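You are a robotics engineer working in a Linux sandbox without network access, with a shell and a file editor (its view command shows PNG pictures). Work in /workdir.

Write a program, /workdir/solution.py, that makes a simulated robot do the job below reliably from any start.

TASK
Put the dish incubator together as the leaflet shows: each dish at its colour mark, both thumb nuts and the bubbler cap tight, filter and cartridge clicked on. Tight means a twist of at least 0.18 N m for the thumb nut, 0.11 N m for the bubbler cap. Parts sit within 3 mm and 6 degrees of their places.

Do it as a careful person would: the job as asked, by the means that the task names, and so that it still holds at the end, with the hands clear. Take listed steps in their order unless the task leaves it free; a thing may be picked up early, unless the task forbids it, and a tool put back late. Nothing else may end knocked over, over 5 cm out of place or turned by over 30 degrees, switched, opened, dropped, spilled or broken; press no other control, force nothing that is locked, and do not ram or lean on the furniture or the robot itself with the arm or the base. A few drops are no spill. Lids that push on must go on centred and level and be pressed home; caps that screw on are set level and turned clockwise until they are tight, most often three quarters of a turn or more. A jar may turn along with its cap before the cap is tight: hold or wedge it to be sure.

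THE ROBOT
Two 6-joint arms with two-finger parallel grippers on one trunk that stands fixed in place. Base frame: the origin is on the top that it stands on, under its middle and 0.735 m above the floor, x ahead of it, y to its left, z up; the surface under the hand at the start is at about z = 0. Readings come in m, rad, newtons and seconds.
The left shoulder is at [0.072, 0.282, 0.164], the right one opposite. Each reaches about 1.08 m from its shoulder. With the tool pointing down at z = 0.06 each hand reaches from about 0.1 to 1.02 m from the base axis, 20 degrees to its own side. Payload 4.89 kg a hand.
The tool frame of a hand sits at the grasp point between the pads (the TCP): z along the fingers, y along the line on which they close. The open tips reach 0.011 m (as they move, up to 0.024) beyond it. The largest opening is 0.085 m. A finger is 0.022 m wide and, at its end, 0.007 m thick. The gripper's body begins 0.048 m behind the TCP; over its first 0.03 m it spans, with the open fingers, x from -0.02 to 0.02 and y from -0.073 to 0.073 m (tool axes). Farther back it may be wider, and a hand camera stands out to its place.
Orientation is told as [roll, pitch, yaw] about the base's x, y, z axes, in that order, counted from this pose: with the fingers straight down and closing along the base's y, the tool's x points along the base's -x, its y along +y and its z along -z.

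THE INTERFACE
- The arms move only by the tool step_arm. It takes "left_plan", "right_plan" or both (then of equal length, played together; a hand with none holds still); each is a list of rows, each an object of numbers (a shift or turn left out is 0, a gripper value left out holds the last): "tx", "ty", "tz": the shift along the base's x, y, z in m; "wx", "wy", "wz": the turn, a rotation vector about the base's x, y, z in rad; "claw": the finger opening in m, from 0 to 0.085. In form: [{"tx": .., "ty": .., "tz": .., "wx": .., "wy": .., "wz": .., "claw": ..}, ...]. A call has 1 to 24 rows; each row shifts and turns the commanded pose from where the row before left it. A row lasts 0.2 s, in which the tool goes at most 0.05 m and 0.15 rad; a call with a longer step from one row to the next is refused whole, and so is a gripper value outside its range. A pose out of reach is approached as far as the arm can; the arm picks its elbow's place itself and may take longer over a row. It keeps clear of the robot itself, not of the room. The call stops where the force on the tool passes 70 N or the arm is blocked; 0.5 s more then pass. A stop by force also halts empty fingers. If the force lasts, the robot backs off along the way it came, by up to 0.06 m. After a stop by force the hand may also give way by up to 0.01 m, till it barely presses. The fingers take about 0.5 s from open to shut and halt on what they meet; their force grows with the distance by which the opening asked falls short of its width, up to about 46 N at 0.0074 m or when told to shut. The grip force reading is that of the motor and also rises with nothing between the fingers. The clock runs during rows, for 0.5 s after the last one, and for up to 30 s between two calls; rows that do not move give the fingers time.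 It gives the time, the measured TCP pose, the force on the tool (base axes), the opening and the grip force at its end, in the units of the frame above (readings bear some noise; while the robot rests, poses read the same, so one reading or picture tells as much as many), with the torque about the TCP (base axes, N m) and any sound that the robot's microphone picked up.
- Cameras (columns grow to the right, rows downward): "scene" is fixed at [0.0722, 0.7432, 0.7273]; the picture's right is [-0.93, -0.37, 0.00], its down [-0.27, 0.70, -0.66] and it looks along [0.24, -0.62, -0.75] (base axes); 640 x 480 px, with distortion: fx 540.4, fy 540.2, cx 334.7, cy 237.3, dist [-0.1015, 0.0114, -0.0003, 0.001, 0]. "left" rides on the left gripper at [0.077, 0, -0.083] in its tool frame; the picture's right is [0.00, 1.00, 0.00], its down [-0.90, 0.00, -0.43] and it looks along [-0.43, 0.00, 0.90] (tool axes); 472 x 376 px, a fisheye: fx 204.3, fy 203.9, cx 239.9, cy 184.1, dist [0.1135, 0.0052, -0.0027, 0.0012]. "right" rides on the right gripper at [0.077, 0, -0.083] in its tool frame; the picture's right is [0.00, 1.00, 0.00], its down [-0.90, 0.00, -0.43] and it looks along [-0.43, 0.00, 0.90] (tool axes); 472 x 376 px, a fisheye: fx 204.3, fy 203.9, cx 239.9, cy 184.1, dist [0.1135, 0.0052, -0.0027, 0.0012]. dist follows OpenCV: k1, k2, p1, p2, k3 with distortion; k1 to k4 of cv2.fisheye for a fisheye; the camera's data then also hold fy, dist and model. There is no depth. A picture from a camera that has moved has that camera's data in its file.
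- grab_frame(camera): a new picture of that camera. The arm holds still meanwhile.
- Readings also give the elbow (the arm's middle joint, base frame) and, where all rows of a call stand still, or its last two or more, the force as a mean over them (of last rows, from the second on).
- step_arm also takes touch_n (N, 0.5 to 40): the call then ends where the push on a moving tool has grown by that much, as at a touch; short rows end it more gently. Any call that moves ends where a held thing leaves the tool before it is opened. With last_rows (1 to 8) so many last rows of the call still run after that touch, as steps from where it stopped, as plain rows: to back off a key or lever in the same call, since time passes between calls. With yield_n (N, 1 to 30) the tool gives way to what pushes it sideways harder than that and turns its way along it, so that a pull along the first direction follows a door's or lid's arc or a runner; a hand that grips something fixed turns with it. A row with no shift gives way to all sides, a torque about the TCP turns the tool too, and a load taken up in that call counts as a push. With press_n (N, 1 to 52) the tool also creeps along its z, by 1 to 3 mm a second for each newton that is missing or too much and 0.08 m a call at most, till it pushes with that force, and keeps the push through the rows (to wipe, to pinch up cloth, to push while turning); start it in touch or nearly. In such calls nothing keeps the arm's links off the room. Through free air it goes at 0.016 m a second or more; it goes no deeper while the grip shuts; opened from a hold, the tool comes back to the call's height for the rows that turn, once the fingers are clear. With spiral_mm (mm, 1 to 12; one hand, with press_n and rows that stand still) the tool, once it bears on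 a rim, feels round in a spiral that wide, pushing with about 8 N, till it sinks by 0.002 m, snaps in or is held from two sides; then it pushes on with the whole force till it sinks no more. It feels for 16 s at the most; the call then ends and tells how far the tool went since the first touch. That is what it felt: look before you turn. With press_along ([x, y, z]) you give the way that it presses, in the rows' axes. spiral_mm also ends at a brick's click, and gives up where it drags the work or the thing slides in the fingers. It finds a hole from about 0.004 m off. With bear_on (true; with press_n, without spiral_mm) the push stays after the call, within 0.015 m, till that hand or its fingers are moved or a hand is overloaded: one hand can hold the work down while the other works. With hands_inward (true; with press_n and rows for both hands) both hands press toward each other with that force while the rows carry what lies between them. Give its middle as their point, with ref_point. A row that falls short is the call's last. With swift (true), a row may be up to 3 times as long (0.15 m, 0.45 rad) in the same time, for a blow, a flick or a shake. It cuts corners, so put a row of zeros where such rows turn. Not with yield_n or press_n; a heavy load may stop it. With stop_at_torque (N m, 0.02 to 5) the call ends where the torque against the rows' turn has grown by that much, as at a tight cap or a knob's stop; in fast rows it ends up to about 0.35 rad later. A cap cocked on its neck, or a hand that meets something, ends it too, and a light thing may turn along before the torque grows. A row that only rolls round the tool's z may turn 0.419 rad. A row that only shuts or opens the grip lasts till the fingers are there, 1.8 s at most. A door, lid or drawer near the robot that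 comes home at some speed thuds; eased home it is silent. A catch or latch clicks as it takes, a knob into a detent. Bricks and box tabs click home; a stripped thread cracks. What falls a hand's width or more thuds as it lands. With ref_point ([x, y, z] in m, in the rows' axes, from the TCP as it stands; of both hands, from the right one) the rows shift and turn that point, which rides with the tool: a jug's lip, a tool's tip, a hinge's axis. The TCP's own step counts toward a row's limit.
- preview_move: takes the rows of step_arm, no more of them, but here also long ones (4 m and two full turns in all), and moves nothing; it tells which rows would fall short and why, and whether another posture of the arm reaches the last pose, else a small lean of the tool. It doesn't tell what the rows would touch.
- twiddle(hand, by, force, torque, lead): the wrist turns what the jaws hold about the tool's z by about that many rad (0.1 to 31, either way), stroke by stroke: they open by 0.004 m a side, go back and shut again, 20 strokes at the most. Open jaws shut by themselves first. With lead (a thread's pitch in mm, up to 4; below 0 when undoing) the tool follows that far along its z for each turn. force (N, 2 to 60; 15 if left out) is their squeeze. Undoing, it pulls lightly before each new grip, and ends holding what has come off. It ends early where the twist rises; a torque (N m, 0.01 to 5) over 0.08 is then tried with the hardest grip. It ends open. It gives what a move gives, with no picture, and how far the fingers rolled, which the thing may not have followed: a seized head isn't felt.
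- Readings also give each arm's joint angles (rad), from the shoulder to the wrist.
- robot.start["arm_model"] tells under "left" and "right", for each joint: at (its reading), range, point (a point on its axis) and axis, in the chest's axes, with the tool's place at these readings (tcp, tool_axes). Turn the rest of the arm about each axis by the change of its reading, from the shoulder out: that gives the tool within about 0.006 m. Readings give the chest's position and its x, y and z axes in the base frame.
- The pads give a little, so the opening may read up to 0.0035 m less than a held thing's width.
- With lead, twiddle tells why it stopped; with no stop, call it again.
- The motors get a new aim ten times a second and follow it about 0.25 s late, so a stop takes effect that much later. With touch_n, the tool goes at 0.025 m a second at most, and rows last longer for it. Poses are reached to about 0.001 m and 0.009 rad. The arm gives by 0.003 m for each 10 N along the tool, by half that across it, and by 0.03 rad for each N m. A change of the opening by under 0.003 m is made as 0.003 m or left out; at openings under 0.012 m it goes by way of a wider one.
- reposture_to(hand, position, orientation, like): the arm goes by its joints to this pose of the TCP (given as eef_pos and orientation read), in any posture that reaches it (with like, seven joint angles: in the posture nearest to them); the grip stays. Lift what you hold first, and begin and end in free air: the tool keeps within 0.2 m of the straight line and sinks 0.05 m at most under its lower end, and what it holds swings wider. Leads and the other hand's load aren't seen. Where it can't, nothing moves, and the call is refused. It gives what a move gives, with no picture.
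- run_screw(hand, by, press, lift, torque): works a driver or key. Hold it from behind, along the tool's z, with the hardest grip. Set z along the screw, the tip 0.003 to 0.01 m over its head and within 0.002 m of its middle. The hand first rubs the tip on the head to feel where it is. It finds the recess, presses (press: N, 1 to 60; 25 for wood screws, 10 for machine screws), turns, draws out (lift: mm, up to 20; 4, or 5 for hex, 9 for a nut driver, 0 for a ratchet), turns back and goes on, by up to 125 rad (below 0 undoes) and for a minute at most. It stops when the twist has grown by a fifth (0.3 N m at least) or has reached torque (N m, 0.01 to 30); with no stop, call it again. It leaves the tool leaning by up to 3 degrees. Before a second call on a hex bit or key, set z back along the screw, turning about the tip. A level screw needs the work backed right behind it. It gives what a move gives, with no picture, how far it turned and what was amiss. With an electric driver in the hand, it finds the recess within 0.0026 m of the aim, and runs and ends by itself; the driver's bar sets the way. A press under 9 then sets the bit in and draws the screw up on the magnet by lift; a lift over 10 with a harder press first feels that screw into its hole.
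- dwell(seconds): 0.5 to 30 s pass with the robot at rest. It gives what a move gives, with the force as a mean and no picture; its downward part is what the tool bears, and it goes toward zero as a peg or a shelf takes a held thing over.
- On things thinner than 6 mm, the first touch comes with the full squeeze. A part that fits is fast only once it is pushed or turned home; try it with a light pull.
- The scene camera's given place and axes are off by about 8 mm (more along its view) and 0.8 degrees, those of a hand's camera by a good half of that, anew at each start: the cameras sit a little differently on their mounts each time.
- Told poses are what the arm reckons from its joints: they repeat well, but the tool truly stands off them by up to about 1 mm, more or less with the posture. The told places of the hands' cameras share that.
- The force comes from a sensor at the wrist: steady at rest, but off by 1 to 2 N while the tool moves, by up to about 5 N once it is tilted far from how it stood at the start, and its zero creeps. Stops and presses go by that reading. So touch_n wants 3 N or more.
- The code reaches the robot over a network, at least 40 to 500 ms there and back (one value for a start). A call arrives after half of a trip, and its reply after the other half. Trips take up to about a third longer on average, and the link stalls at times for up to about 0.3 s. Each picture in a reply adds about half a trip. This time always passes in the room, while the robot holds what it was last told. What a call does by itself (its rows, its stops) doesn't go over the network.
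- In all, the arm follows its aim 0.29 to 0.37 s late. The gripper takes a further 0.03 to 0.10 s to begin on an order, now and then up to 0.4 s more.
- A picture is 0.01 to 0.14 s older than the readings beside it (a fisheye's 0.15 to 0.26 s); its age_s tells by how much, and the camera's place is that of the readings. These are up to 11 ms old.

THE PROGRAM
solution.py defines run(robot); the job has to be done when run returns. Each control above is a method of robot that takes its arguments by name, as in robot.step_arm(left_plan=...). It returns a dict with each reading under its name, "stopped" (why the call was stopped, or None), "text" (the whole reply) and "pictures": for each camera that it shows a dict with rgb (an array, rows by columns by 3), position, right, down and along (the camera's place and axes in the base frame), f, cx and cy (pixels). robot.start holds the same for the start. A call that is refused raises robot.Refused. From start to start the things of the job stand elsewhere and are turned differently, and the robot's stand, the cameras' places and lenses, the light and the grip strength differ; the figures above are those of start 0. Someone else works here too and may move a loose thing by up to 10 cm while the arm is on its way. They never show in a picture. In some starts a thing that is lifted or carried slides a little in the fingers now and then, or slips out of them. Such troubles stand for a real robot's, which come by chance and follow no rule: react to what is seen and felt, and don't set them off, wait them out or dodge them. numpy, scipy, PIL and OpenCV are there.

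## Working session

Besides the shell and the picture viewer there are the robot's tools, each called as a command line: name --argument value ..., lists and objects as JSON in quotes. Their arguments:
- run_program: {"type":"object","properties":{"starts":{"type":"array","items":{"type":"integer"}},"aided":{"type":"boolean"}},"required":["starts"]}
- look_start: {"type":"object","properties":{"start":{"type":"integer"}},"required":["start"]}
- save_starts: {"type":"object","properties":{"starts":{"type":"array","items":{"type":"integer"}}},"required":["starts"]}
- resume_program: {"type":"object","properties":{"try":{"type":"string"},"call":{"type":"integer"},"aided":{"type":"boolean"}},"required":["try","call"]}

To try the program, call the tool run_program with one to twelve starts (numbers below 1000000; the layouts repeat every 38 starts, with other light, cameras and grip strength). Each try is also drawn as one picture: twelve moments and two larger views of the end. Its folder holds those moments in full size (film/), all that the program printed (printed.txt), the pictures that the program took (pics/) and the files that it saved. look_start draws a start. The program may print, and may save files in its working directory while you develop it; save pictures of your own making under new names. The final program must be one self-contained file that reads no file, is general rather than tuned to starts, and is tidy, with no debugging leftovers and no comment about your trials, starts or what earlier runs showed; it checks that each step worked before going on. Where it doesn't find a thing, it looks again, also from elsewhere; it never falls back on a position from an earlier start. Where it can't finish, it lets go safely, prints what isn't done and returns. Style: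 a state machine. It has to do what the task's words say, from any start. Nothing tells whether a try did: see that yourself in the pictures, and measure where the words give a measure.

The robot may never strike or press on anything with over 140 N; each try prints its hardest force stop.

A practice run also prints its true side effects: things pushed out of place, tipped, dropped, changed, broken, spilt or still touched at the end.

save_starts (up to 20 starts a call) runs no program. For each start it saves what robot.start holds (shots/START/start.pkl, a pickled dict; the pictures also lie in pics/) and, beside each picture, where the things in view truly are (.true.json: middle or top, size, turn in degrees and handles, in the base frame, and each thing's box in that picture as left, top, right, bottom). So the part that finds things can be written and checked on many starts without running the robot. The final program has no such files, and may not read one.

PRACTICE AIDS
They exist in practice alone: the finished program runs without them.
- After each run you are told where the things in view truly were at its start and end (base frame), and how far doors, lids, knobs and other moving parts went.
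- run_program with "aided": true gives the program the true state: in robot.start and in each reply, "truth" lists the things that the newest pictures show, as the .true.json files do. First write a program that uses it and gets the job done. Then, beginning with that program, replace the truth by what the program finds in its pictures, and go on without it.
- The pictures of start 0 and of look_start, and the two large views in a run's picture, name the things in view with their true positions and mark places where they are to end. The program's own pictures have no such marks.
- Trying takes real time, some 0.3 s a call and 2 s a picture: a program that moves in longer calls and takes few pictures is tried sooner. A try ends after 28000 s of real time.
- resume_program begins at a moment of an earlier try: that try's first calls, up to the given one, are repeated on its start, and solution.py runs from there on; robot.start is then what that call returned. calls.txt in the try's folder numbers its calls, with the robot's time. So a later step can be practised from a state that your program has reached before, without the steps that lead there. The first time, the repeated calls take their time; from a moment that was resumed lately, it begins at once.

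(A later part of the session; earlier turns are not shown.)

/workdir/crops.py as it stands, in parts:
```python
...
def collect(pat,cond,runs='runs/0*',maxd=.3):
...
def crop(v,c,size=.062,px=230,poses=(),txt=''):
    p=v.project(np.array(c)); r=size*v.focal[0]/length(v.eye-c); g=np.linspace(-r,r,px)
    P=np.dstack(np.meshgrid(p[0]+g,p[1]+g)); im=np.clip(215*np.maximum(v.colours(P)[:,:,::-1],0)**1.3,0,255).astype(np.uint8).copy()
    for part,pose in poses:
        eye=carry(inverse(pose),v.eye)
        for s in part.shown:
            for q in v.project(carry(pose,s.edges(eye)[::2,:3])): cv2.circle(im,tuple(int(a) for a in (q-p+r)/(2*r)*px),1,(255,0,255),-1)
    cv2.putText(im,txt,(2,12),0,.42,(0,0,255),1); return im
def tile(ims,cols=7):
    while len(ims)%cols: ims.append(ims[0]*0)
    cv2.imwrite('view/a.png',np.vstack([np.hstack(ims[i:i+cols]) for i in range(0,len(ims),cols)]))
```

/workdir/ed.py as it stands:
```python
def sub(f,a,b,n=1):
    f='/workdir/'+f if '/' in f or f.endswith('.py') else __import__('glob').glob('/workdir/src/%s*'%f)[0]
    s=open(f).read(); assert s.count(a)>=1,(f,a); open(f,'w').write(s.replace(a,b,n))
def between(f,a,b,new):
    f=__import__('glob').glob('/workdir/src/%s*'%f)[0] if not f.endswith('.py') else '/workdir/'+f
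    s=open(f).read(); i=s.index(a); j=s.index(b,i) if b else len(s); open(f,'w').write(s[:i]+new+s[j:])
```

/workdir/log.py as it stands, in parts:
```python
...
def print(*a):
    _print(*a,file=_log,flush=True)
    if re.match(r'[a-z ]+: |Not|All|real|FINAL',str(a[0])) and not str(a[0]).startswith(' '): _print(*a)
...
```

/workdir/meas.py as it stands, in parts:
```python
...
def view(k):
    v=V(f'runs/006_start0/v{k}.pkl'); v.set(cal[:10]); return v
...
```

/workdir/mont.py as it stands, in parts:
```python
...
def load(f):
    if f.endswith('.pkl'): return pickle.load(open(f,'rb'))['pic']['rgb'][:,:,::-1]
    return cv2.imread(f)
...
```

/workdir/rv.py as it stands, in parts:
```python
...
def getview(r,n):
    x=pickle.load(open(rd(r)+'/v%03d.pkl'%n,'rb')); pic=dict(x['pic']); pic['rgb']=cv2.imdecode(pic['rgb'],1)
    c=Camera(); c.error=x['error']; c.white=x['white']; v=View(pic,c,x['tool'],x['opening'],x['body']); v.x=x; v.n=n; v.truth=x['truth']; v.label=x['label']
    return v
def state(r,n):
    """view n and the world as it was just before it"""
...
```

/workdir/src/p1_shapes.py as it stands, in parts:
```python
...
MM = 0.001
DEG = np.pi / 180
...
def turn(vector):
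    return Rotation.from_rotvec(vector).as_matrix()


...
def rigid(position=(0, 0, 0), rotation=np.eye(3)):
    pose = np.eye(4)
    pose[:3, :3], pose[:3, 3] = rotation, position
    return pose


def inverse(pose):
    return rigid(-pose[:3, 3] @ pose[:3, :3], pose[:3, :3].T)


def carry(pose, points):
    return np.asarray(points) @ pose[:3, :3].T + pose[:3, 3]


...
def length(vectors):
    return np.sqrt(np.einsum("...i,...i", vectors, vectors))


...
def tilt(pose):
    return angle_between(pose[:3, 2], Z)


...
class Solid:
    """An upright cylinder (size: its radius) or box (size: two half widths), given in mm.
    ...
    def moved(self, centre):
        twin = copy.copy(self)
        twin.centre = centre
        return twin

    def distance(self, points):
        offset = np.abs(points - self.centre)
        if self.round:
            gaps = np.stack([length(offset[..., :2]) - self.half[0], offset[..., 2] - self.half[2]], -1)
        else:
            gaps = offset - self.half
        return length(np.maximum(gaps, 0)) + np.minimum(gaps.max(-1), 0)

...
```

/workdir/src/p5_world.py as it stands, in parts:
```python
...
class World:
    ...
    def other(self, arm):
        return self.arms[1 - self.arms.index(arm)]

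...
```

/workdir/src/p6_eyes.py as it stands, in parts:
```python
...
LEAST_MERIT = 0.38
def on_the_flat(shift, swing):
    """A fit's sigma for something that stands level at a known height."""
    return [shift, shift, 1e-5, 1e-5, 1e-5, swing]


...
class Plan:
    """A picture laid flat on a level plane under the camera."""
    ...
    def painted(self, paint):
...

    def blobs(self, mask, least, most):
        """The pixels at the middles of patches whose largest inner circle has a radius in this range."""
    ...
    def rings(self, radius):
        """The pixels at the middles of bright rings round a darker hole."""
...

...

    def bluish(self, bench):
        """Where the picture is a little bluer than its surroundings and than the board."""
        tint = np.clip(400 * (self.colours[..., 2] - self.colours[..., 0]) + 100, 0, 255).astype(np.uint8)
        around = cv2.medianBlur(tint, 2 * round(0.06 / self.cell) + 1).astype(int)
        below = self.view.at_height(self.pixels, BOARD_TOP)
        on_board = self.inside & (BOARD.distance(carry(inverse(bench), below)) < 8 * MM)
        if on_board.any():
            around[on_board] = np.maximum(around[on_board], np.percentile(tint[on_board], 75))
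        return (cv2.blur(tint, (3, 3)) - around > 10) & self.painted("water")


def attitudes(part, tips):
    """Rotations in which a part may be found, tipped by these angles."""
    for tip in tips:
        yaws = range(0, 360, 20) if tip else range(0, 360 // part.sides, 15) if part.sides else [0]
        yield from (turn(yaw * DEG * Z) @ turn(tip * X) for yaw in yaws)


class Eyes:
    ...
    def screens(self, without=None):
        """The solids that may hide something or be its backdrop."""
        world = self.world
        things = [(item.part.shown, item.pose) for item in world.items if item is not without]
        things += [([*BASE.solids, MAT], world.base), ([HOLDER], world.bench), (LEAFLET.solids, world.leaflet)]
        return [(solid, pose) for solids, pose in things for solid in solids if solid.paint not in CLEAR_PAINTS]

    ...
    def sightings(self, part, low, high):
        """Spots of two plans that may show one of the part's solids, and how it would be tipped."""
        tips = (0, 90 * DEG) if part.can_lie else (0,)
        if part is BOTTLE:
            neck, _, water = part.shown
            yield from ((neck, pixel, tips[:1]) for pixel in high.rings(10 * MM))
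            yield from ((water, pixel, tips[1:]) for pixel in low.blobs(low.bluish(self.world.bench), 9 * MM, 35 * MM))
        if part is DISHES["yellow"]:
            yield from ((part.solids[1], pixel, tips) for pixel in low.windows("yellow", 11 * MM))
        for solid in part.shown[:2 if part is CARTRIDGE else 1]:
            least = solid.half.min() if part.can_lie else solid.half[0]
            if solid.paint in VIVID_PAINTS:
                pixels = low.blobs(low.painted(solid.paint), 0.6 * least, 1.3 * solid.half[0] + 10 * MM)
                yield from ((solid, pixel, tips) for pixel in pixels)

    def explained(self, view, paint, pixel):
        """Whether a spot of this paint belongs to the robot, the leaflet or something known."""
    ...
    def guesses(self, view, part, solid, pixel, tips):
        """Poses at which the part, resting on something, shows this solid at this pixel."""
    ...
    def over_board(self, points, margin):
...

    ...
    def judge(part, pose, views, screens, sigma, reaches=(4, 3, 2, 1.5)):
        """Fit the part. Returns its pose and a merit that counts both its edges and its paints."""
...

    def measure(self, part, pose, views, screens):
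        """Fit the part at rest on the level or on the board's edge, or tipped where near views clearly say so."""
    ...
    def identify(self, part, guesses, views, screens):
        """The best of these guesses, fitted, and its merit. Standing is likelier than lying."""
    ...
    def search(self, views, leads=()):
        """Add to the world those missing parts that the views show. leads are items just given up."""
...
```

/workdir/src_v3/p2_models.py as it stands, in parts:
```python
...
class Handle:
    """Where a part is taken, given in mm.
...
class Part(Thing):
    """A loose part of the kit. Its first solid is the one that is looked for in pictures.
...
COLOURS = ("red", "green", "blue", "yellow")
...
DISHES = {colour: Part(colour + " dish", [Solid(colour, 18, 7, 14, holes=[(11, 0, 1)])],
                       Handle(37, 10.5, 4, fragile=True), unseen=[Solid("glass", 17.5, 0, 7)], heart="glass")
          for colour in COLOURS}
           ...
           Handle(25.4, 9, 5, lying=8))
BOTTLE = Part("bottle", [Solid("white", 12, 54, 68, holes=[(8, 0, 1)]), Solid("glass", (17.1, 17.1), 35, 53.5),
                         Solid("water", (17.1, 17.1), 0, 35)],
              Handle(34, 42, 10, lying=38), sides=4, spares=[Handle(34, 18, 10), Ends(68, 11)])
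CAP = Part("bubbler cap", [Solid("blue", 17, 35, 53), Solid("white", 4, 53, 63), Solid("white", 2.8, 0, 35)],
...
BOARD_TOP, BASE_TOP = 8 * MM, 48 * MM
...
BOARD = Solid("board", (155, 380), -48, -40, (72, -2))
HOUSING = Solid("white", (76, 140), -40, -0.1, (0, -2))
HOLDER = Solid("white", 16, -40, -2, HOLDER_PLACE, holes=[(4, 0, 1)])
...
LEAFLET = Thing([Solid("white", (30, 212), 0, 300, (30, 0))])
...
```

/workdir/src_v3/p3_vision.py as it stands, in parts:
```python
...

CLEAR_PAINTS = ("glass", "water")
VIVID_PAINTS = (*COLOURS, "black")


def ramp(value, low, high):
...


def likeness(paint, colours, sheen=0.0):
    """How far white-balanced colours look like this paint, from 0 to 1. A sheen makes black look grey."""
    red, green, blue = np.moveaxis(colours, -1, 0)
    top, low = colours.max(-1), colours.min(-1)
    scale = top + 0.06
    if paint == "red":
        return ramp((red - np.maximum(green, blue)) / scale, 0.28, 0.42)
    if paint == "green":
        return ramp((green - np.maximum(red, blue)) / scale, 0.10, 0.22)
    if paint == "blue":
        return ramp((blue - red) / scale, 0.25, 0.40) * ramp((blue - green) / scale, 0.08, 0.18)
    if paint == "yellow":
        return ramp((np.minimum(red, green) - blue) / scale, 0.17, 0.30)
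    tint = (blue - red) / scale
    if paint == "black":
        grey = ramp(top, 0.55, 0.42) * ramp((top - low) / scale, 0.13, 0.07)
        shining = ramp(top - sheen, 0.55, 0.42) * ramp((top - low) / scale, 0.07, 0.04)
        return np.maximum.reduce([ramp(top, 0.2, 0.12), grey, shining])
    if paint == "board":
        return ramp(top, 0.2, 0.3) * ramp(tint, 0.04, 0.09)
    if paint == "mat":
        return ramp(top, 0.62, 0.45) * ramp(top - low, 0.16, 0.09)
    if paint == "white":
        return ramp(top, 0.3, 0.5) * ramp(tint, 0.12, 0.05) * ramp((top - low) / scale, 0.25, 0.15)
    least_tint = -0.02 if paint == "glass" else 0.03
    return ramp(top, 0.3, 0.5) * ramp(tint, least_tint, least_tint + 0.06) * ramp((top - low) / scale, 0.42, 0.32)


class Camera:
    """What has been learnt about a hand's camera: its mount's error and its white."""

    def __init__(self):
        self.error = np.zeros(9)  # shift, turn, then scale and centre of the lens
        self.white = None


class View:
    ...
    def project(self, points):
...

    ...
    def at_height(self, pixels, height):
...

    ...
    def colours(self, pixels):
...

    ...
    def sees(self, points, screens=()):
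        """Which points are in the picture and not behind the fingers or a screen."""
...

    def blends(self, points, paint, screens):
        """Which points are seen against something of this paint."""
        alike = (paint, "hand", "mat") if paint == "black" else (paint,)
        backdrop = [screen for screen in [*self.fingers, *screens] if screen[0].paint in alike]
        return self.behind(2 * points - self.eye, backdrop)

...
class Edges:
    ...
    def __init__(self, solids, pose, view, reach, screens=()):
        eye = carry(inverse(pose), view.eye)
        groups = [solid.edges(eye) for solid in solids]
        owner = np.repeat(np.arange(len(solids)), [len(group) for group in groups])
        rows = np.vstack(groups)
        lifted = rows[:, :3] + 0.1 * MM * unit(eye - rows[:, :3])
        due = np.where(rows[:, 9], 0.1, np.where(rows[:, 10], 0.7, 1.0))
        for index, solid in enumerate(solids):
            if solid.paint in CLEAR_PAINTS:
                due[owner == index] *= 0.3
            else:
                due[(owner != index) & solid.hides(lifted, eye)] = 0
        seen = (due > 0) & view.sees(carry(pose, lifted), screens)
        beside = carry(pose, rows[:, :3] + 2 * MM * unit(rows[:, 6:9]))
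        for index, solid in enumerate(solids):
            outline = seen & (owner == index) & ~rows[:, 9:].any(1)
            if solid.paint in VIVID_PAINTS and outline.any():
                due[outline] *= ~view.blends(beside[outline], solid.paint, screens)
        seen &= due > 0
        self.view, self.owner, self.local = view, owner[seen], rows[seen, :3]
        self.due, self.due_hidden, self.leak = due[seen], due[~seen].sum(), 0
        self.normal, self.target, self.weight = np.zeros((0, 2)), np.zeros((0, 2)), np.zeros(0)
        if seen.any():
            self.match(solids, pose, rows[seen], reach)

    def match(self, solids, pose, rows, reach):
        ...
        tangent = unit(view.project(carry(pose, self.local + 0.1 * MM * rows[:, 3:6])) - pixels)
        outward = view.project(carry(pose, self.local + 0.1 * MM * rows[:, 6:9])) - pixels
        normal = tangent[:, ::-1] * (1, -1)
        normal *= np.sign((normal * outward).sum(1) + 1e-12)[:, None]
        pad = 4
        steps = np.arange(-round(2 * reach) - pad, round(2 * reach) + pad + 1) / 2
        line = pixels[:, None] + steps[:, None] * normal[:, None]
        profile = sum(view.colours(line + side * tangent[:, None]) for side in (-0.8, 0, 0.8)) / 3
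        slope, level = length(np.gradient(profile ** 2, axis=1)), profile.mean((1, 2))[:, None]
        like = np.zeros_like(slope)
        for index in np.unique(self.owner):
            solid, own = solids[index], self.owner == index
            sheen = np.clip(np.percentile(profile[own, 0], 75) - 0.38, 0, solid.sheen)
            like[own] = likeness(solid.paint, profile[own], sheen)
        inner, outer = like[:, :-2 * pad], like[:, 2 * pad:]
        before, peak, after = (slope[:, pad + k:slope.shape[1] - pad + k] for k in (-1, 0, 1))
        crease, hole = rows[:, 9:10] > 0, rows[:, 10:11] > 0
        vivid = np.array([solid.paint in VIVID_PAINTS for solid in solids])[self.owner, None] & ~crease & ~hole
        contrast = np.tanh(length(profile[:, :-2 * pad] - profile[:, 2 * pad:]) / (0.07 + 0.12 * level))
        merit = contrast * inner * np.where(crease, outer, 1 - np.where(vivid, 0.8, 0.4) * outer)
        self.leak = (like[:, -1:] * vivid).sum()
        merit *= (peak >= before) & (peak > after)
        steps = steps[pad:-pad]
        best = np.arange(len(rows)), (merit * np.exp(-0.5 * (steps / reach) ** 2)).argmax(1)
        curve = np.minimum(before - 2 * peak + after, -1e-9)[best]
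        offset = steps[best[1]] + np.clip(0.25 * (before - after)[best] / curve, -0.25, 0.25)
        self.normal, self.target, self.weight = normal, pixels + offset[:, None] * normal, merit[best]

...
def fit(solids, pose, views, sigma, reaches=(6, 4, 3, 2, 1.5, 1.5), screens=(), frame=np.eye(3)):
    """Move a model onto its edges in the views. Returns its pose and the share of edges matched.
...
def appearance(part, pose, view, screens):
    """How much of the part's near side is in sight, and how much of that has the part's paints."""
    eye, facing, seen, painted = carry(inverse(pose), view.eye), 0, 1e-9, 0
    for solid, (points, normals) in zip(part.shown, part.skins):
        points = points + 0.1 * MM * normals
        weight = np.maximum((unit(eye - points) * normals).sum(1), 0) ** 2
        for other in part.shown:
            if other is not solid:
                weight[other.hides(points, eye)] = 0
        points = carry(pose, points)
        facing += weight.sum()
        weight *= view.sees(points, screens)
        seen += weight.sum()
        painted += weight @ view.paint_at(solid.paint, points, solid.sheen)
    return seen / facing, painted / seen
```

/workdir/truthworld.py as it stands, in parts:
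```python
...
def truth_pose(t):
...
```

View /workdir/view/a.png

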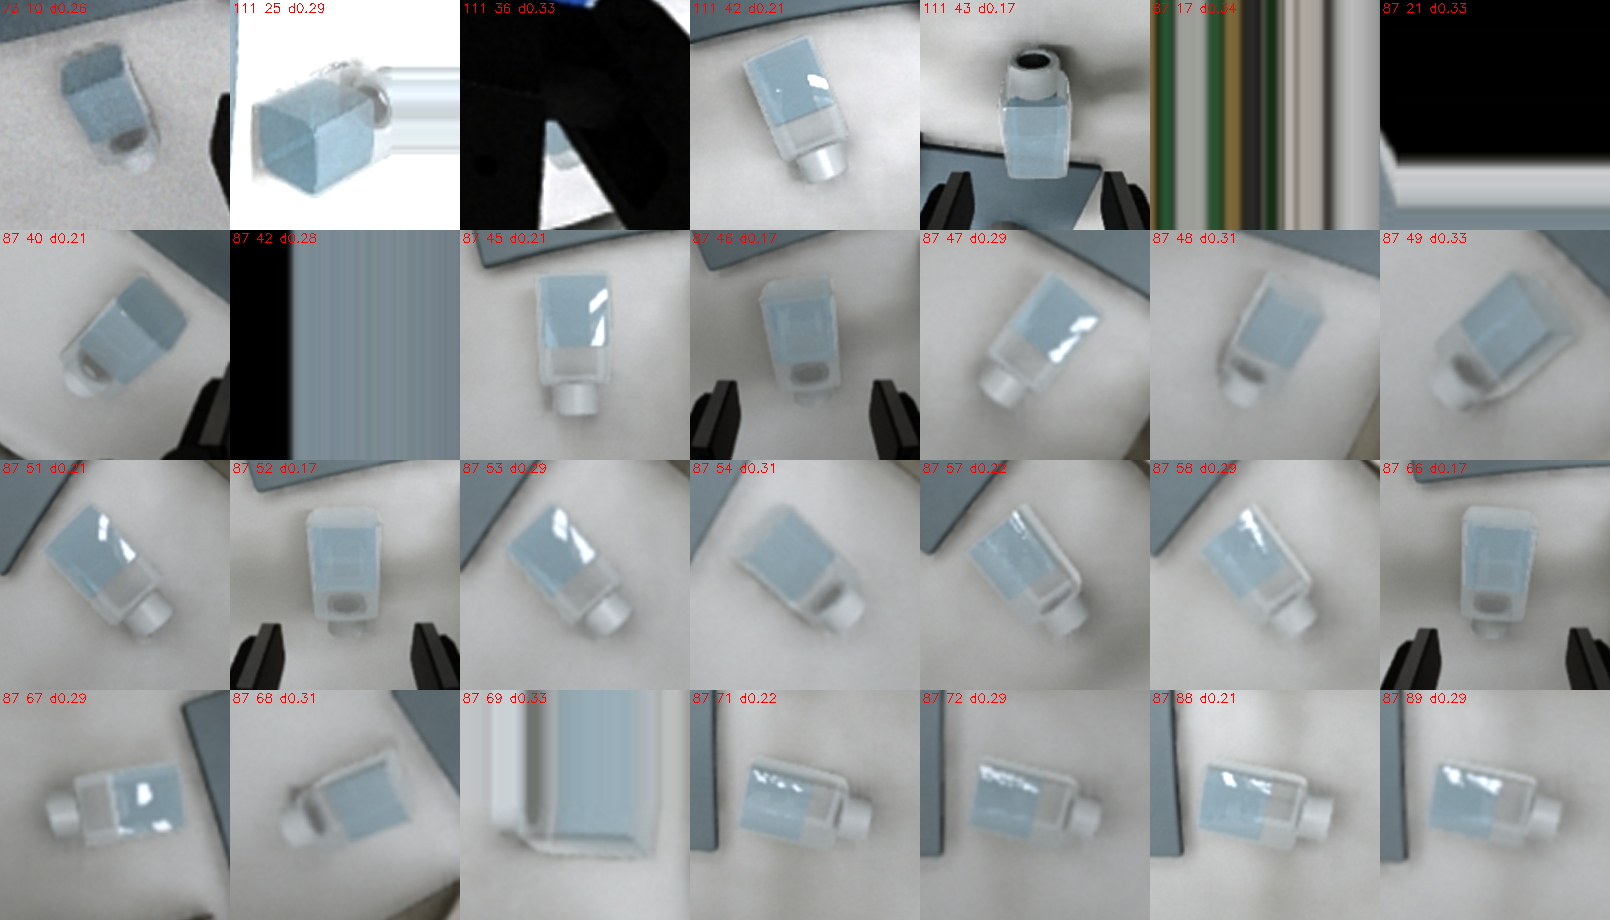

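```bash
cd /workdir && sed -n 95,202p src/p1*.py; cat > t27.py <<'E'
from crops import *
import multiprocessing as mp
if not os.path.exists('view/bottles.pkl'):
    K=collect('bottle',lambda t:t['centre'][2]<.06,'runs/02[5-9]*',.3); G=[]
    for k in K:
        if k[1]<10: continue
        v,w,e=state('/workdir/runs/'+k[0],k[1]); c=np.array(k[3]['centre'])
        if v.sees(c+.03*np.vstack([np.eye(3),-np.eye(3)[:2]]),[(HOUSING,w.base)]).all(): G.append(k)
    pickle.dump(G,open('view/bottles.pkl','wb'))
K=pickle.load(open('view/bottles.pkl','rb'))
def one(k):
    v,w,e=state('/workdir/runs/'+k[0],k[1]); w.items=[i for i in w.items if i.part is not BOTTLE]; m=w.missing; w.missing=lambda:[p for p in m() if p is BOTTLE]
    f=e.search([v])
    if not f: return 0,np.array([99,99,99.]),0,None
    p,m=max(f,key=lambda x:x[1])[:2]
    return m,(carry(p,Z*.034)-k[3]['centre'])/MM,tilt(p)/DEG-k[3]['tilt'],p,e.over_board(np.array([k[3]['centre']]),0)[0]
if __name__=='__main__':
    R=mp.Pool(2).map(one,K); ims=[]
    for name,sel in (('lying',lambda k:k[3]['tilt']>45),('standing board',lambda k:k[3]['tilt']<45 and k[3]['centre'][2]>.0405),('standing table',lambda k:k[3]['tilt']<45 and k[3]['centre'][2]<.0405)):
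        S=[(k,r) for k,r in zip(K,R) if sel(k)]; ok=[r for k,r in S if length(r[1])<5]
        print(name,len(S),'good',sum(r[0]>LEAST_MERIT for r in ok),'right but weak',sum(r[0]<=LEAST_MERIT for r in ok),'wrong accepted',sum(r[0]>LEAST_MERIT and length(r[1])>=5 for k,r in S),'med merit %.2f med err %.1f'%(np.median([r[0] for r in ok]),np.median([length(r[1]) for r in ok])))
        ims+=[crop(getview('/workdir/runs/'+k[0],k[1]),k[3]['centre'],poses=[(BOTTLE,r[3])] if r[3] is not None else [],txt='%s %d m%.2f e%.0f'%(k[0][9:],k[1],r[0],length(r[1]))) for k,r in S if r[0]<=LEAST_MERIT or length(r[1])>=5]
    if ims: tile(ims[:21])
E
time python3 t27.py
```

```text
def spread(half, spacing):
    """Evenly spaced points inside -half..half."""
    count = max(1, round(2 * half / spacing))
    return ((np.arange(count) + 0.5) / count * 2 - 1) * half


# ---------------------------------------------------------------- shapes

class Solid:
    """An upright cylinder (size: its radius) or box (size: two half widths), given in mm.

    holes lists round openings in its end faces as (radius, y, +1 top or -1 bottom).
    sheen is how much lighter it may look where it mirrors a lamp.
    """

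    def __init__(self, paint, size, low, high, at=(0, 0), holes=(), sheen=0.0):
        self.paint, self.sheen = paint, sheen
        self.round = np.isscalar(size)
        self.half = np.array([*np.broadcast_to(size, 2), (high - low) / 2]) * MM
        self.centre = np.array([*at, (low + high) / 2]) * MM
        self.holes = [(radius * MM, y * MM, side) for radius, y, side in holes]
        self.rims = None

    def moved(self, centre):
        twin = copy.copy(self)
        twin.centre = centre
        return twin

    def distance(self, points):
        offset = np.abs(points - self.centre)
        if self.round:
            gaps = np.stack([length(offset[..., :2]) - self.half[0], offset[..., 2] - self.half[2]], -1)
        else:
            gaps = offset - self.half
        return length(np.maximum(gaps, 0)) + np.minimum(gaps.max(-1), 0)

    def hides(self, points, eye):
        """Which points have this solid between them and the eye."""
        start, ray = eye - self.centre, points - eye + 1e-9
        near, far = (-self.half - start) / ray, (self.half - start) / ray
        enter, leave = np.minimum(near, far).max(1), np.maximum(near, far).min(1)
        if self.round:
            a, b, c = (ray[:, :2] ** 2).sum(1), ray[:, :2] @ start[:2], start[:2] @ start[:2] - self.half[0] ** 2
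            root = np.sqrt(np.maximum(b * b - a * c, 0))
            enter, leave = np.maximum(enter, (-b - root) / a), np.minimum(leave, (-b + root) / a)
        return np.maximum(enter, 0) < np.minimum(leave, 1)

    def skin(self, spacing):
        """Points on the surface, and their normals."""
        points, normals = [], []
        for axis, side in itertools.product([2] if self.round else range(3), (-1, 1)):
            ranges = [[side * h] if i == axis else spread(h, spacing) for i, h in enumerate(self.half)]
            face = np.array(list(itertools.product(*ranges)))
            if self.round:
                face = face[length(face[:, :2]) < self.half[0]]
            for radius, y, hole_side in self.holes:
                if axis == 2 and side == hole_side:
                    face = face[length(face[:, :2] - (0, y)) > radius]
            points.append(face)
            normals.append(np.tile(side * np.eye(3)[axis], (len(face), 1)))
        if self.round:
            radial = circle(max(8, round(2 * np.pi * self.half[0] / spacing)))
            for height in spread(self.half[2], spacing):
                points.append(radial * self.half[0] + height * Z)
                normals.append(radial)
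        return np.vstack(points) + self.centre, np.vstack(normals)

    def sharp_edges(self):
        """Rows of (point, normal of one face, normal of the other, is a hole's rim)."""
        rows = []
        spacing = np.clip(self.half.max() / 7, 2 * MM, 4 * MM)

        def ring(radius, y, side, hole):
            for radial in circle(max(8, round(2 * np.pi * radius / spacing))):
                point = radial * radius + (0, y, side * self.half[2])
                rows.append([*point, *side * Z, *(-radial if hole else radial), hole])

        for radius, y, side in self.holes:
            ring(radius, y, side, True)
        if self.round:
            for side in (-1, 1):
                ring(self.half[0], 0, side, False)
        else:
            for (i, j, k), a, b in itertools.product([(2, 0, 1), (2, 1, 0), (0, 1, 2)], (-1, 1), (-1, 1)):
                first, second = a * np.eye(3)[i], b * np.eye(3)[j]
                for along in spread(self.half[k] * 0.85, spacing):
                    rows.append([*(first + second) * self.half + along * np.eye(3)[k], *first, *second, False])
        return np.array(rows)

    def edges(self, eye):
        """Edge points facing the eye: place, tangent, outward way, is a crease, is a hole's rim."""
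        if self.rims is None:
            self.rims = self.sharp_edges()
        points, first, second, hole = self.rims[:, :3], self.rims[:, 3:6], self.rims[:, 6:9], self.rims[:, 9] > 0
        eye = eye - self.centre
        sees_first, sees_second = ((eye - points) * first).sum(1) > 0, ((eye - points) * second).sum(1) > 0
        seen = sees_first | (sees_second & ~hole)
        crease = sees_first & sees_second & ~hole
        outward = np.where((hole | crease)[:, None], second, first + second)
        rows = np.c_[points, np.cross(first, second), outward, crease, hole][seen]
        if self.round and length(eye[:2]) > 1.5 * self.half[0]:
            for side in (-1, 1):
                radial = turn(side * np.arccos(self.half[0] / length(eye[:2])) * Z) @ unit(eye * (1, 1, 0))
                line = [[*radial * self.half[0] + height * Z, *Z, *radial, False, False]
                        for height in spread(self.half[2], 2 * MM)]
                rows = np.vstack([rows, line])
        rows[:, :3] += self.centre
lying 24 good 1 right but weak 14 wrong accepted 0 med merit 0.32 med err 2.4
standing board 74 good 51 right but weak 2 wrong accepted 10 med merit 0.68 med err 1.1
standing table 0 good 0 right but weak 0 wrong accepted 0 med merit nan med err nan
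numpy/_core/fromnumeric.py:3860: RuntimeWarning: Mean of empty slice.
  return _methods._mean(a, axis=axis, dtype=dtype,
numpy/_core/_methods.py:144: RuntimeWarning: invalid value encountered in scalar divide
  ret = ret.dtype.type(ret / rcount)

real	0m29.482s
user	0m49.871s
sys	0m0.964s
```

```bash
cd /workdir && sed -i 's/tile(ims\[:21\])/tile(ims[int(os.environ.get("A",0)):][:28])/' t27.py && A=18 python3 t27.py 2>/dev/null
```

```text
lying 24 good 1 right but weak 14 wrong accepted 0 med merit 0.32 med err 2.4
standing board 74 good 51 right but weak 2 wrong accepted 10 med merit 0.68 med err 1.1
standing table 0 good 0 right but weak 0 wrong accepted 0 med merit nan med err nan
```

View /workdir/view/a.png

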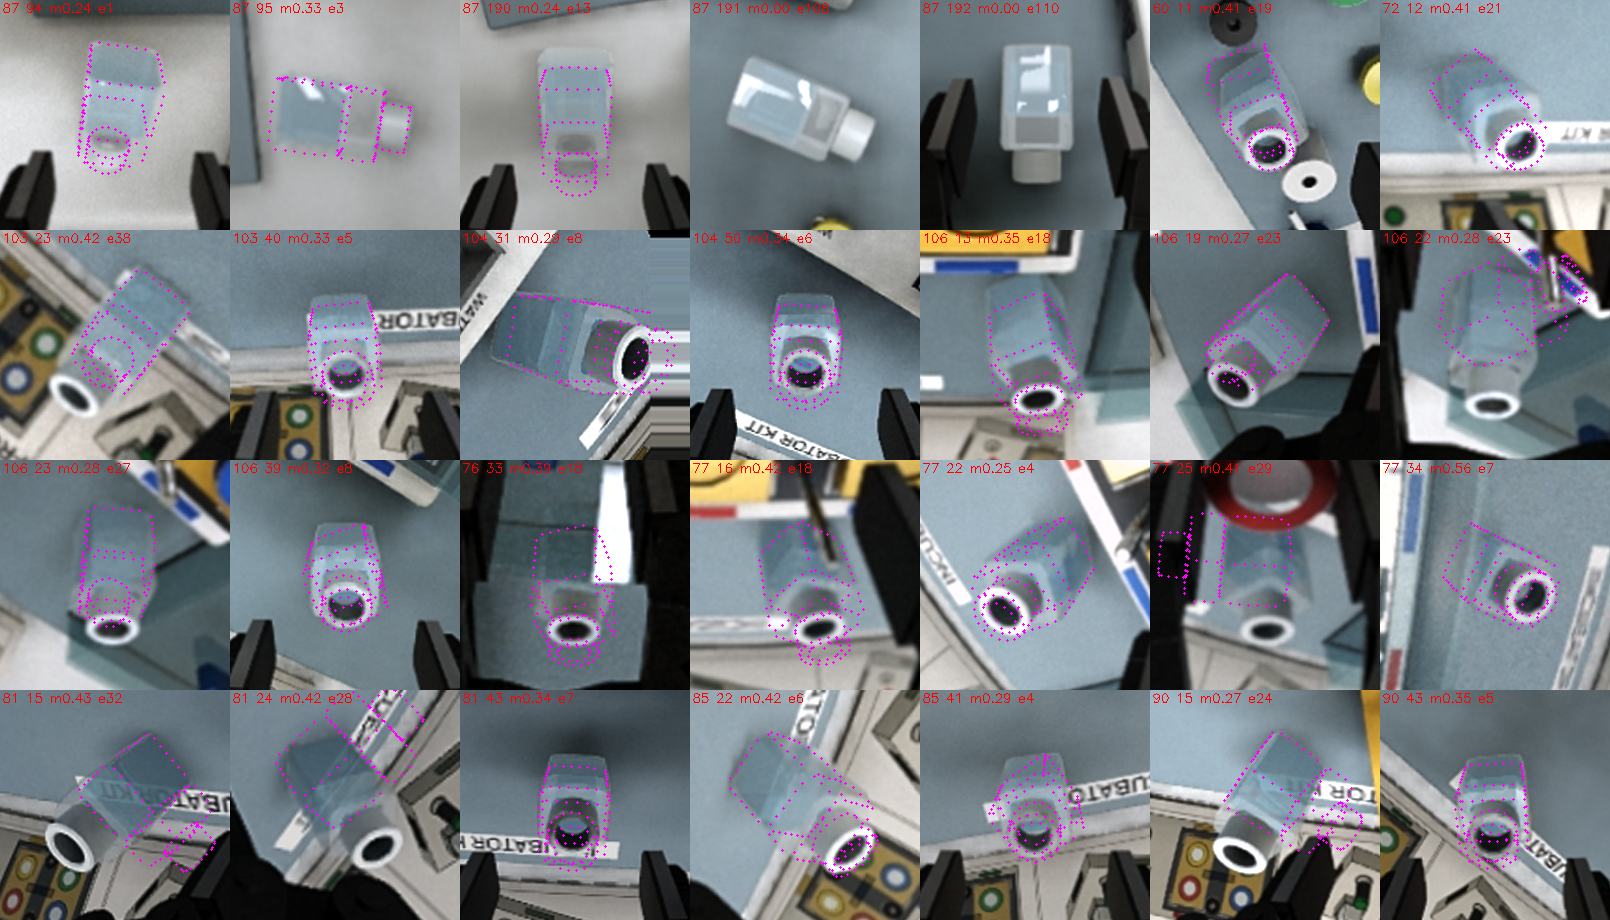

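```bash
cd /workdir && cat > t28.py <<'E'
from crops import *
for r,n in [(81,15),(103,40),(104,50),(106,39),(85,22),(77,22),(90,15),(81,43)]:
    v,w,e=state('027_start%d'%r,n); w.items=[i for i in w.items if i.part is not BOTTLE]
    t=[t for t in v.truth if 'bottle' in t['name']][0]; P=truth_pose(t); top=v.project(carry(P,.068*Z))
    high=Plan(v,.075,1.5*MM,min(.42,1.5*v.eye[2])); R=high.rings(10*MM); near=[p for p in R if length(p-top)<8]
    print(r,n,len(R),len(near),[e.explained(v,'white',p) for p in near],'true merit %.2f'%e.judge(BOTTLE,P,[v],e.screens(),on_the_flat(5*MM,8*DEG))[1],end=' ')
    for p in near[:1]:
        g=list(e.guesses(v,BOTTLE,BOTTLE.shown[0],p,(0,))); print(len(g),(g[0]-P)[:3,3]/MM,e.identify(BOTTLE,g,[v],e.screens())[1],end='')
    print()
E
python3 t28.py
```

```text
81 15 1 1 [False] true merit 0.71 6 [ 6.9 -7.  -0. ] 0.3466593321325513
103 40 2 1 [False] true merit 0.56 6 [ 4.1 -0.4 -0. ] 0.3316029712822479
104 50 1 1 [False] true merit 0.55 6 [2.9 1.3 0. ] 0.3431839826338054
106 39 3 1 [False] true merit 0.64 6 [ 3.7  2.8 -0. ] 0.3235491632591324
85 22 3 1 [False] true merit 0.73 6 [ 8.2 -6.5 -0. ] 0.42411858650474854
77 22 2 1 [False] true merit 0.69 6 [ 4.6  3.3 -0. ] 0.25325469973355635
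90 15 4 1 [False] true merit 0.81 6 [ 9.6 -2.  -0. ] 0.2592270235556641
81 43 3 1 [False] true merit 0.57 6 [ 4.5  0.5 -0. ] 0.3418716512096059
```

```bash
cd /workdir && cat > e4.py <<'E'
from ed import *
sub('p3','VIVID_PAINTS = (*COLOURS, "black")','VIVID_PAINTS = (*COLOURS, "black", "pale blue")')
sub('p3','''    if paint == "board":''','''    if paint == "pale blue":
        return ramp(top, 0.3, 0.4) * ramp(tint, 0.05, 0.11) * ramp(tint, 0.45, 0.35)
    if paint == "board":''')
E
python3 e4.py; cat > t29.py <<'E'
from crops import *
K=[k for k in pickle.load(open('view/bottles.pkl','rb')) if k[3]['tilt']>45 and k[3]['centre'][2]<.02]
V=[getview('/workdir/runs/'+k[0],k[1]) for k in K]
def tp(t,a):
    R=turn(Z*(t['yaw']+a)*DEG)@turn(Y*90*DEG); return rigid(np.array(t['centre'])-R[:,2]*.034,R)
def q(v,P,h,lo,hi): return fit([Solid('pale blue',(h,h),lo,hi)],P,[v],on_the_flat(.2*MM,.5*DEG),(3,2))[1]
P=[max((tp(k[3],a) for a in (0,90,180,270)),key=lambda p:q(v,p,15.5,3,35)) for k,v in zip(K,V)]
res=[(round(np.mean([q(v,p,*d) for v,p in zip(V,P)]),2),d) for d in itertools.product((14.5,15.2,16,17),(1,2.5,4),(33,34.5,36))]
print(sorted(res)[::-1][:6]); d=max(res)[1]; print([(k[1],round(float(q(v,p,*d)),2)) for k,v,p in zip(K,V,P)])
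for k,v,p in list(zip(K,V,P))[::3]:
    c=v.colours(v.project(carry(p,np.array([[0,0,.015],[0,0,.045],[0,.035,.02]])))); print(k[1],c.max(1)*100,100*(c[:,2]-c[:,0])/(c.max(1)+.06))
E
python3 t29.py
```

```text
[(np.float64(0.29), (15.2, 2.5, 34.5)), (np.float64(0.26), (15.2, 2.5, 36)), (np.float64(0.26), (15.2, 2.5, 33)), (np.float64(0.26), (14.5, 2.5, 34.5)), (np.float64(0.25), (16, 2.5, 34.5)), (np.float64(0.25), (15.2, 4, 34.5))]
[(10, 0.55), (42, 0.55), (43, 0.03), (40, 0.23), (45, 0.39), (46, 0.17), (47, 0.29), (51, 0.35), (52, 0.17), (53, 0.36), (57, 0.21), (58, 0.25), (66, 0.17), (67, 0.32), (71, 0.24), (72, 0.25), (88, 0.31), (89, 0.33), (93, 0.3), (94, 0.29), (95, 0.37), (190, 0.13)]
10 [80.4 70.  92.8] [17.7 11.9 -1.2]
40 [73.6 73.4 79.6] [13.3 10.   0.3]
47 [83.5 80.2 92.2] [14.8  1.4  1.5]
53 [81.2 76.4 93.6] [14.7  1.7  1. ]
66 [78.9 71.  78.6] [14.   3.9 -0.5]
72 [76.9 72.6 84.1] [13.5  1.3  0.8]
93 [ 85.6  85.6 102.1] [14.7  1.9  1.1]
190 [82.  73.8 85.3] [13.9  4.2  0.3]
```

```bash
cd /workdir && cat > e5.py <<'E'
from ed import *
sub('p3','VIVID_PAINTS = (*COLOURS, "black", "pale blue")','VIVID_PAINTS = (*COLOURS, "black", "water")')
sub('p3','CLEAR_PAINTS = ("glass", "water")\n','CLEAR_PAINTS = ("glass", "water")\nBLENDS_WITH = {"black": ("hand", "mat"), "water": ("board",)}\n')
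sub('p3','paint == "pale blue"','paint == "water"')
between('p3','    least_tint = -0.02','class Camera','''    return ramp(top, 0.3, 0.5) * ramp(tint, -0.04, 0.0) * ramp((top - low) / scale, 0.42, 0.32)


''')
sub('p3','''alike = (paint, "hand", "mat") if paint == "black" else (paint,)''','''alike = (paint, *BLENDS_WITH.get(paint, ()))''')
sub('p3','''            if solid.paint in CLEAR_PAINTS:
                due[owner == index] *= 0.3
            else:''','''            if solid.paint == "glass":
                due[owner == index] *= 0.3
            elif solid.paint != "water":''')
between('p3','        slope, level = length(np.gradient','        inner, outer = like','''        slope, level = length(np.gradient(profile ** 2, axis=1)), profile.mean((1, 2))[:, None]
        contrast = np.tanh(length(profile[:, :-2 * pad] - profile[:, 2 * pad:]) / (0.07 + 0.12 * level))
        like = np.zeros_like(slope)
        for index in np.unique(self.owner):
            solid, own = solids[index], self.owner == index
            sheen = np.clip(np.percentile(profile[own, 0], 75) - 0.38, 0, solid.sheen)
            like[own] = likeness(solid.paint, profile[own], sheen)
            if solid.paint == "water":
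                tint = cv2.blur((profile[own, :, 2] - profile[own, :, 0]) / level[own], (5, 1))
                slope[own] = -np.gradient(tint, axis=1)
                contrast[own] = ramp(tint[:, :-2 * pad] - tint[:, 2 * pad:], 0.01, 0.09)
''')
sub('p3','''        contrast = np.tanh(length(profile[:, :-2 * pad] - profile[:, 2 * pad:]) / (0.07 + 0.12 * level))
        merit =''','''        merit =''')
sub('p3','''            if other is not solid:
                weight''','''            if other is not solid and other.paint != "glass":
                weight''')
between('p2','BOTTLE = Part(','              Handle(34, 42','''BOTTLE = Part("bottle", [Solid("white", 12, 54, 68, holes=[(8, 0, 1)]), Solid("glass", (17.1, 17.1), 0, 53.5),
                         Solid("water", (15.2, 15.2), 2.5, 34.5)],
''')
between('p6','            neck, _, water = part.shown','        if part is DISHES["yellow"]','''            neck, glass, water = part.shown
            mouth = neck.moved(neck.centre + neck.half * Z)
            yield from ((mouth, pixel, tips[:1]) for pixel in high.rings(10 * MM))
            for solid, mask in zip((water, glass), low.unlike_the_ground(self.world.bench)):
                yield from ((solid, pixel, tips) for pixel in low.blobs(mask, 9 * MM, 35 * MM))
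''')
between('p6','    def bluish(self','def attitudes','''    def unlike_the_ground(self, bench):
        """Where the picture is bluer than the table, and where it is paler than the board."""
        below = self.view.at_height(self.pixels, BOARD_TOP)
        off_board = BOARD.distance(carry(inverse(bench), below)) > 3 * MM
        shade = np.clip(160 * self.colours[..., 0], 0, 255).astype(np.uint8)
        board = np.where(off_board | ~self.inside, 255, cv2.blur(shade, (5, 5)))
        around = cv2.morphologyEx(board, cv2.MORPH_OPEN, np.ones((round(0.06 / self.cell),) * 2))
        return off_board & self.painted("water"), ~off_board & self.painted("glass") & (shade > 1.1 * around + 4)


''')
E
python3 e5.py; python3 t27.py 2>&1 | grep -v -i "warn\|ret"
```

```text
lying 24 good 16 right but weak 1 wrong accepted 2 med merit 0.54 med err 1.6
standing board 74 good 13 right but weak 47 wrong accepted 0 med merit 0.19 med err 1.4
standing table 0 good 0 right but weak 0 wrong accepted 0 med merit nan med err nan
```

View /workdir/view/a.png

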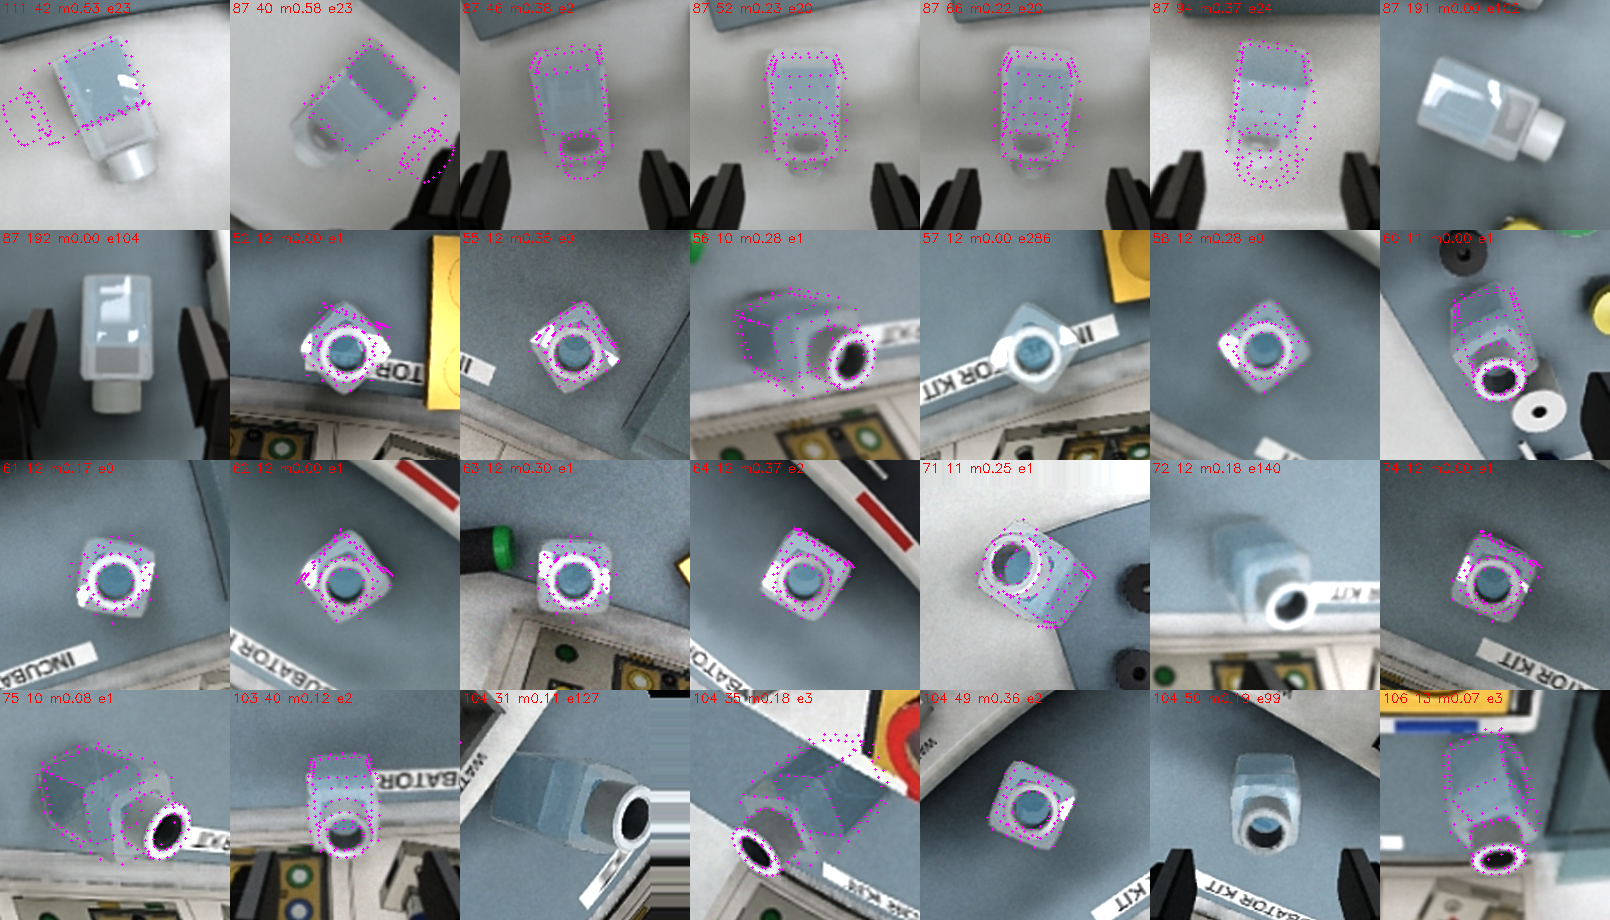

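```bash
cd /workdir && cat > e6.py <<'E'
from ed import *
sub('p3','''                due[owner == index] *= 0.3
            elif solid.paint != "water":''','''                due[owner == index] *= 0.4
            if solid.paint not in CLEAR_PAINTS:''')
sub('p6','([HOLDER], world.bench), (LEAFLET.solids, world.leaflet)]','([HOLDER, BOARD], world.bench),\n                   (LEAFLET.solids, world.leaflet)]')
E
python3 e6.py; python3 t27.py 2>&1 | grep -v -i "warn\|ret"; cat > t28.py <<'E'
from crops import *
for r,n in [(87,191),(87,192),(111,42),(87,40),(87,52)]:
    v,w,e=state('027_start%d'%r,n); w.items=[i for i in w.items if i.part is not BOTTLE]
    t=[t for t in v.truth if 'bottle' in t['name']][0]; top=v.project(np.array(t['centre']))
    pl=[Plan(v,h,1.5*MM,min(.42,1.5*v.eye[2])) for h in (.025,.075)]
    print(r,n,[(s.paint,p-top,e.explained(v,s.paint,p)) for s,p,_ in e.sightings(BOTTLE,*pl) if length(p-top)<50],end=' ')
    for a in (0,90,180,270):
        R=turn(Z*(t['yaw']+a)*DEG)@turn(Y*90*DEG); P=rigid(np.array(t['centre'])-R[:,2]*.034,R)
        print('%.2f(%.2f)'%(e.judge(BOTTLE,P,[v],e.screens(),on_the_flat(5*MM,8*DEG))[1],appearance(BOTTLE,P,v,e.screens())[1]),end=' ')
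    print()
    if n==191: cv2.imwrite('view/b.png',np.hstack([pl[0].colours[...,0]*200,*[m*255 for m in pl[0].unlike_the_ground(w.bench)]]))
E
python3 t28.py
```

```text
lying 24 good 17 right but weak 1 wrong accepted 2 med merit 0.60 med err 1.6
standing board 74 good 70 right but weak 0 wrong accepted 1 med merit 0.72 med err 1.3
standing table 0 good 0 right but weak 0 wrong accepted 0 med merit nan med err nan
87 191 [('glass', array([-5.5, -1.9]), False), ('glass', array([ 18.1, -37.4]), False)] 0.18(0.81) 0.22(0.63) 0.10(0.80) 0.70(0.96) 
87 192 [('glass', array([14. , 29.1]), False)] 0.17(0.69) 0.21(0.55) 0.19(0.77) 0.72(0.94) 
111 42 [('water', array([-10.9, -17.4]), False)] -0.01(0.72) 0.72(0.99) -0.11(0.72) -0.03(0.54) 
87 40 [('water', array([ 9.2, -5.3]), False)] -0.10(0.77) 0.09(0.65) -0.11(0.78) 0.52(0.99) 
87 52 [('water', array([ -0.1, -10.1]), False)] -0.03(0.66) -0.04(0.62) -0.10(0.69) 0.37(0.97) [ WARN:0@0.666] global loadsave.cpp:1063 imwrite_ Unsupported depth image for selected encoder is fallbacked to CV_8U.
```

```bash
cd /workdir && cat > t30.py <<'E'
from crops import *
ims=[]
for r,n in [(87,191),(87,192),(111,42),(87,40),(87,52)]:
    v,w,e=state('027_start%d'%r,n); t=[t for t in v.truth if 'bottle' in t['name']][0]
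    p=Plan(v,.025,1.5*MM,min(.42,1.5*v.eye[2])); i,j=np.unravel_index(length(p.points-t['centre']).argmin(),p.points.shape[:2])
    im=np.clip(p.colours[...,::-1]*215,0,255).astype(np.uint8).copy(); im=cv2.resize(im[i-55:i+55,j-55:j+55],(330,330))
    for m,c in zip(p.unlike_the_ground(w.bench),((0,0,255),(0,255,0))):
        cv2.drawContours(im,cv2.findContours(cv2.resize(m[i-55:i+55,j-55:j+55].astype(np.uint8),(330,330)),cv2.RETR_LIST,1)[0],-1,c,1)
    ims.append(im)
tile(ims,5)
E
python3 t30.py
```

```text
(no output)
```

View /workdir/view/a.png

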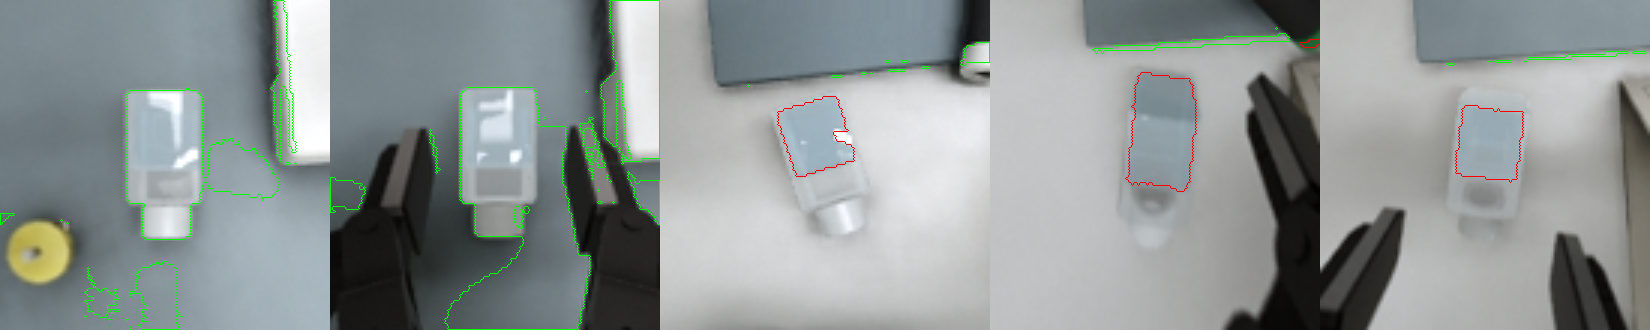

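```bash
cd /workdir && cat > e7.py <<'E'
from ed import *
between('p6','        shade = np.clip(160','def attitudes','''        shade, board = self.colours[..., 0], (~off_board & self.painted("board")).astype(np.float32)
        window = (round(0.14 / self.cell),) * 2
        paler = shade * cv2.blur(board, window) > 1.16 * cv2.blur(shade * board, window)
        return off_board & self.painted("water"), ~off_board & self.painted("glass") & paler


''')
E
python3 e7.py; cat > t28.py <<'E'
from crops import *
for r,n in [(87,191),(87,192),(111,42),(87,40),(87,52)]:
    v,w,e=state('027_start%d'%r,n); w.items=[i for i in w.items if i.part is not BOTTLE]
    t=[t for t in v.truth if 'bottle' in t['name']][0]; top=v.project(np.array(t['centre']))
    pl=[Plan(v,h,1.5*MM,min(.42,1.5*v.eye[2])) for h in (.025,.075)]
    for s,p,tips in e.sightings(BOTTLE,*pl):
        if length(p-top)<30:
            G=list(e.guesses(v,BOTTLE,s,p,tips)); E=lambda P:(carry(P,Z*.034)-t['centre'])/MM
            g=min(G,key=lambda P:length(E(P))); P,m=e.judge(BOTTLE,g,[v],e.screens(),on_the_flat(5*MM,8*DEG),(4,)); P2,m2=e.identify(BOTTLE,G,[v],e.screens())
            print(r,n,len(G),E(g),E(P),'%.2f'%m,'measure %.2f'%e.measure(BOTTLE,P,[v],e.screens())[1],'best',E(P2),'%.2f'%m2,round(tilt(P2)/DEG))
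E
python3 t28.py; grep -n "def level_across" -A6 src/p1*
```

```text
87 191 24 [ 1.5  0.  -0.9] [ 0.2  0.1 -0.9] 0.37 measure 0.70 best [-0.  -0.1 -0.9] 0.70 90
87 192 24 [-1.2  0.2 -0.9] [-1.4  0.5 -0.9] 0.24 measure 0.71 best [-2.   1.  -0.9] 0.72 90
87 192 24 [16.1 -1.1 -0.9] [15.9 -0.3 -0.9] 0.05 measure 0.07 best [22.6  0.2 16. ] 0.00 0
111 42 24 [-3.4 -1.2 -0.9] [-2.4 -0.1 -0.9] 0.32 measure 0.68 best [-10.4 -20.   -0.9] 0.52 90
87 40 24 [ 3.7  1.  -0.9] [ 1.2  0.6 -0.9] 0.44 measure 0.48 best [-13.9  18.1  -0.9] 0.57 90
87 52 24 [ 7.  -1.5 -0.9] [ 7.4 -1.1 -0.9] 0.15 measure 0.22 best [-12.3   2.1  16. ] 0.22 0
77:def level_across(axis):
78-    """A rotation whose z is this axis and whose x is level."""
79-    across = unit(np.cross(Z, axis))
80-    return np.array([across, np.cross(axis, across), axis]).T
81-
82-
83-def heading(pose):
```

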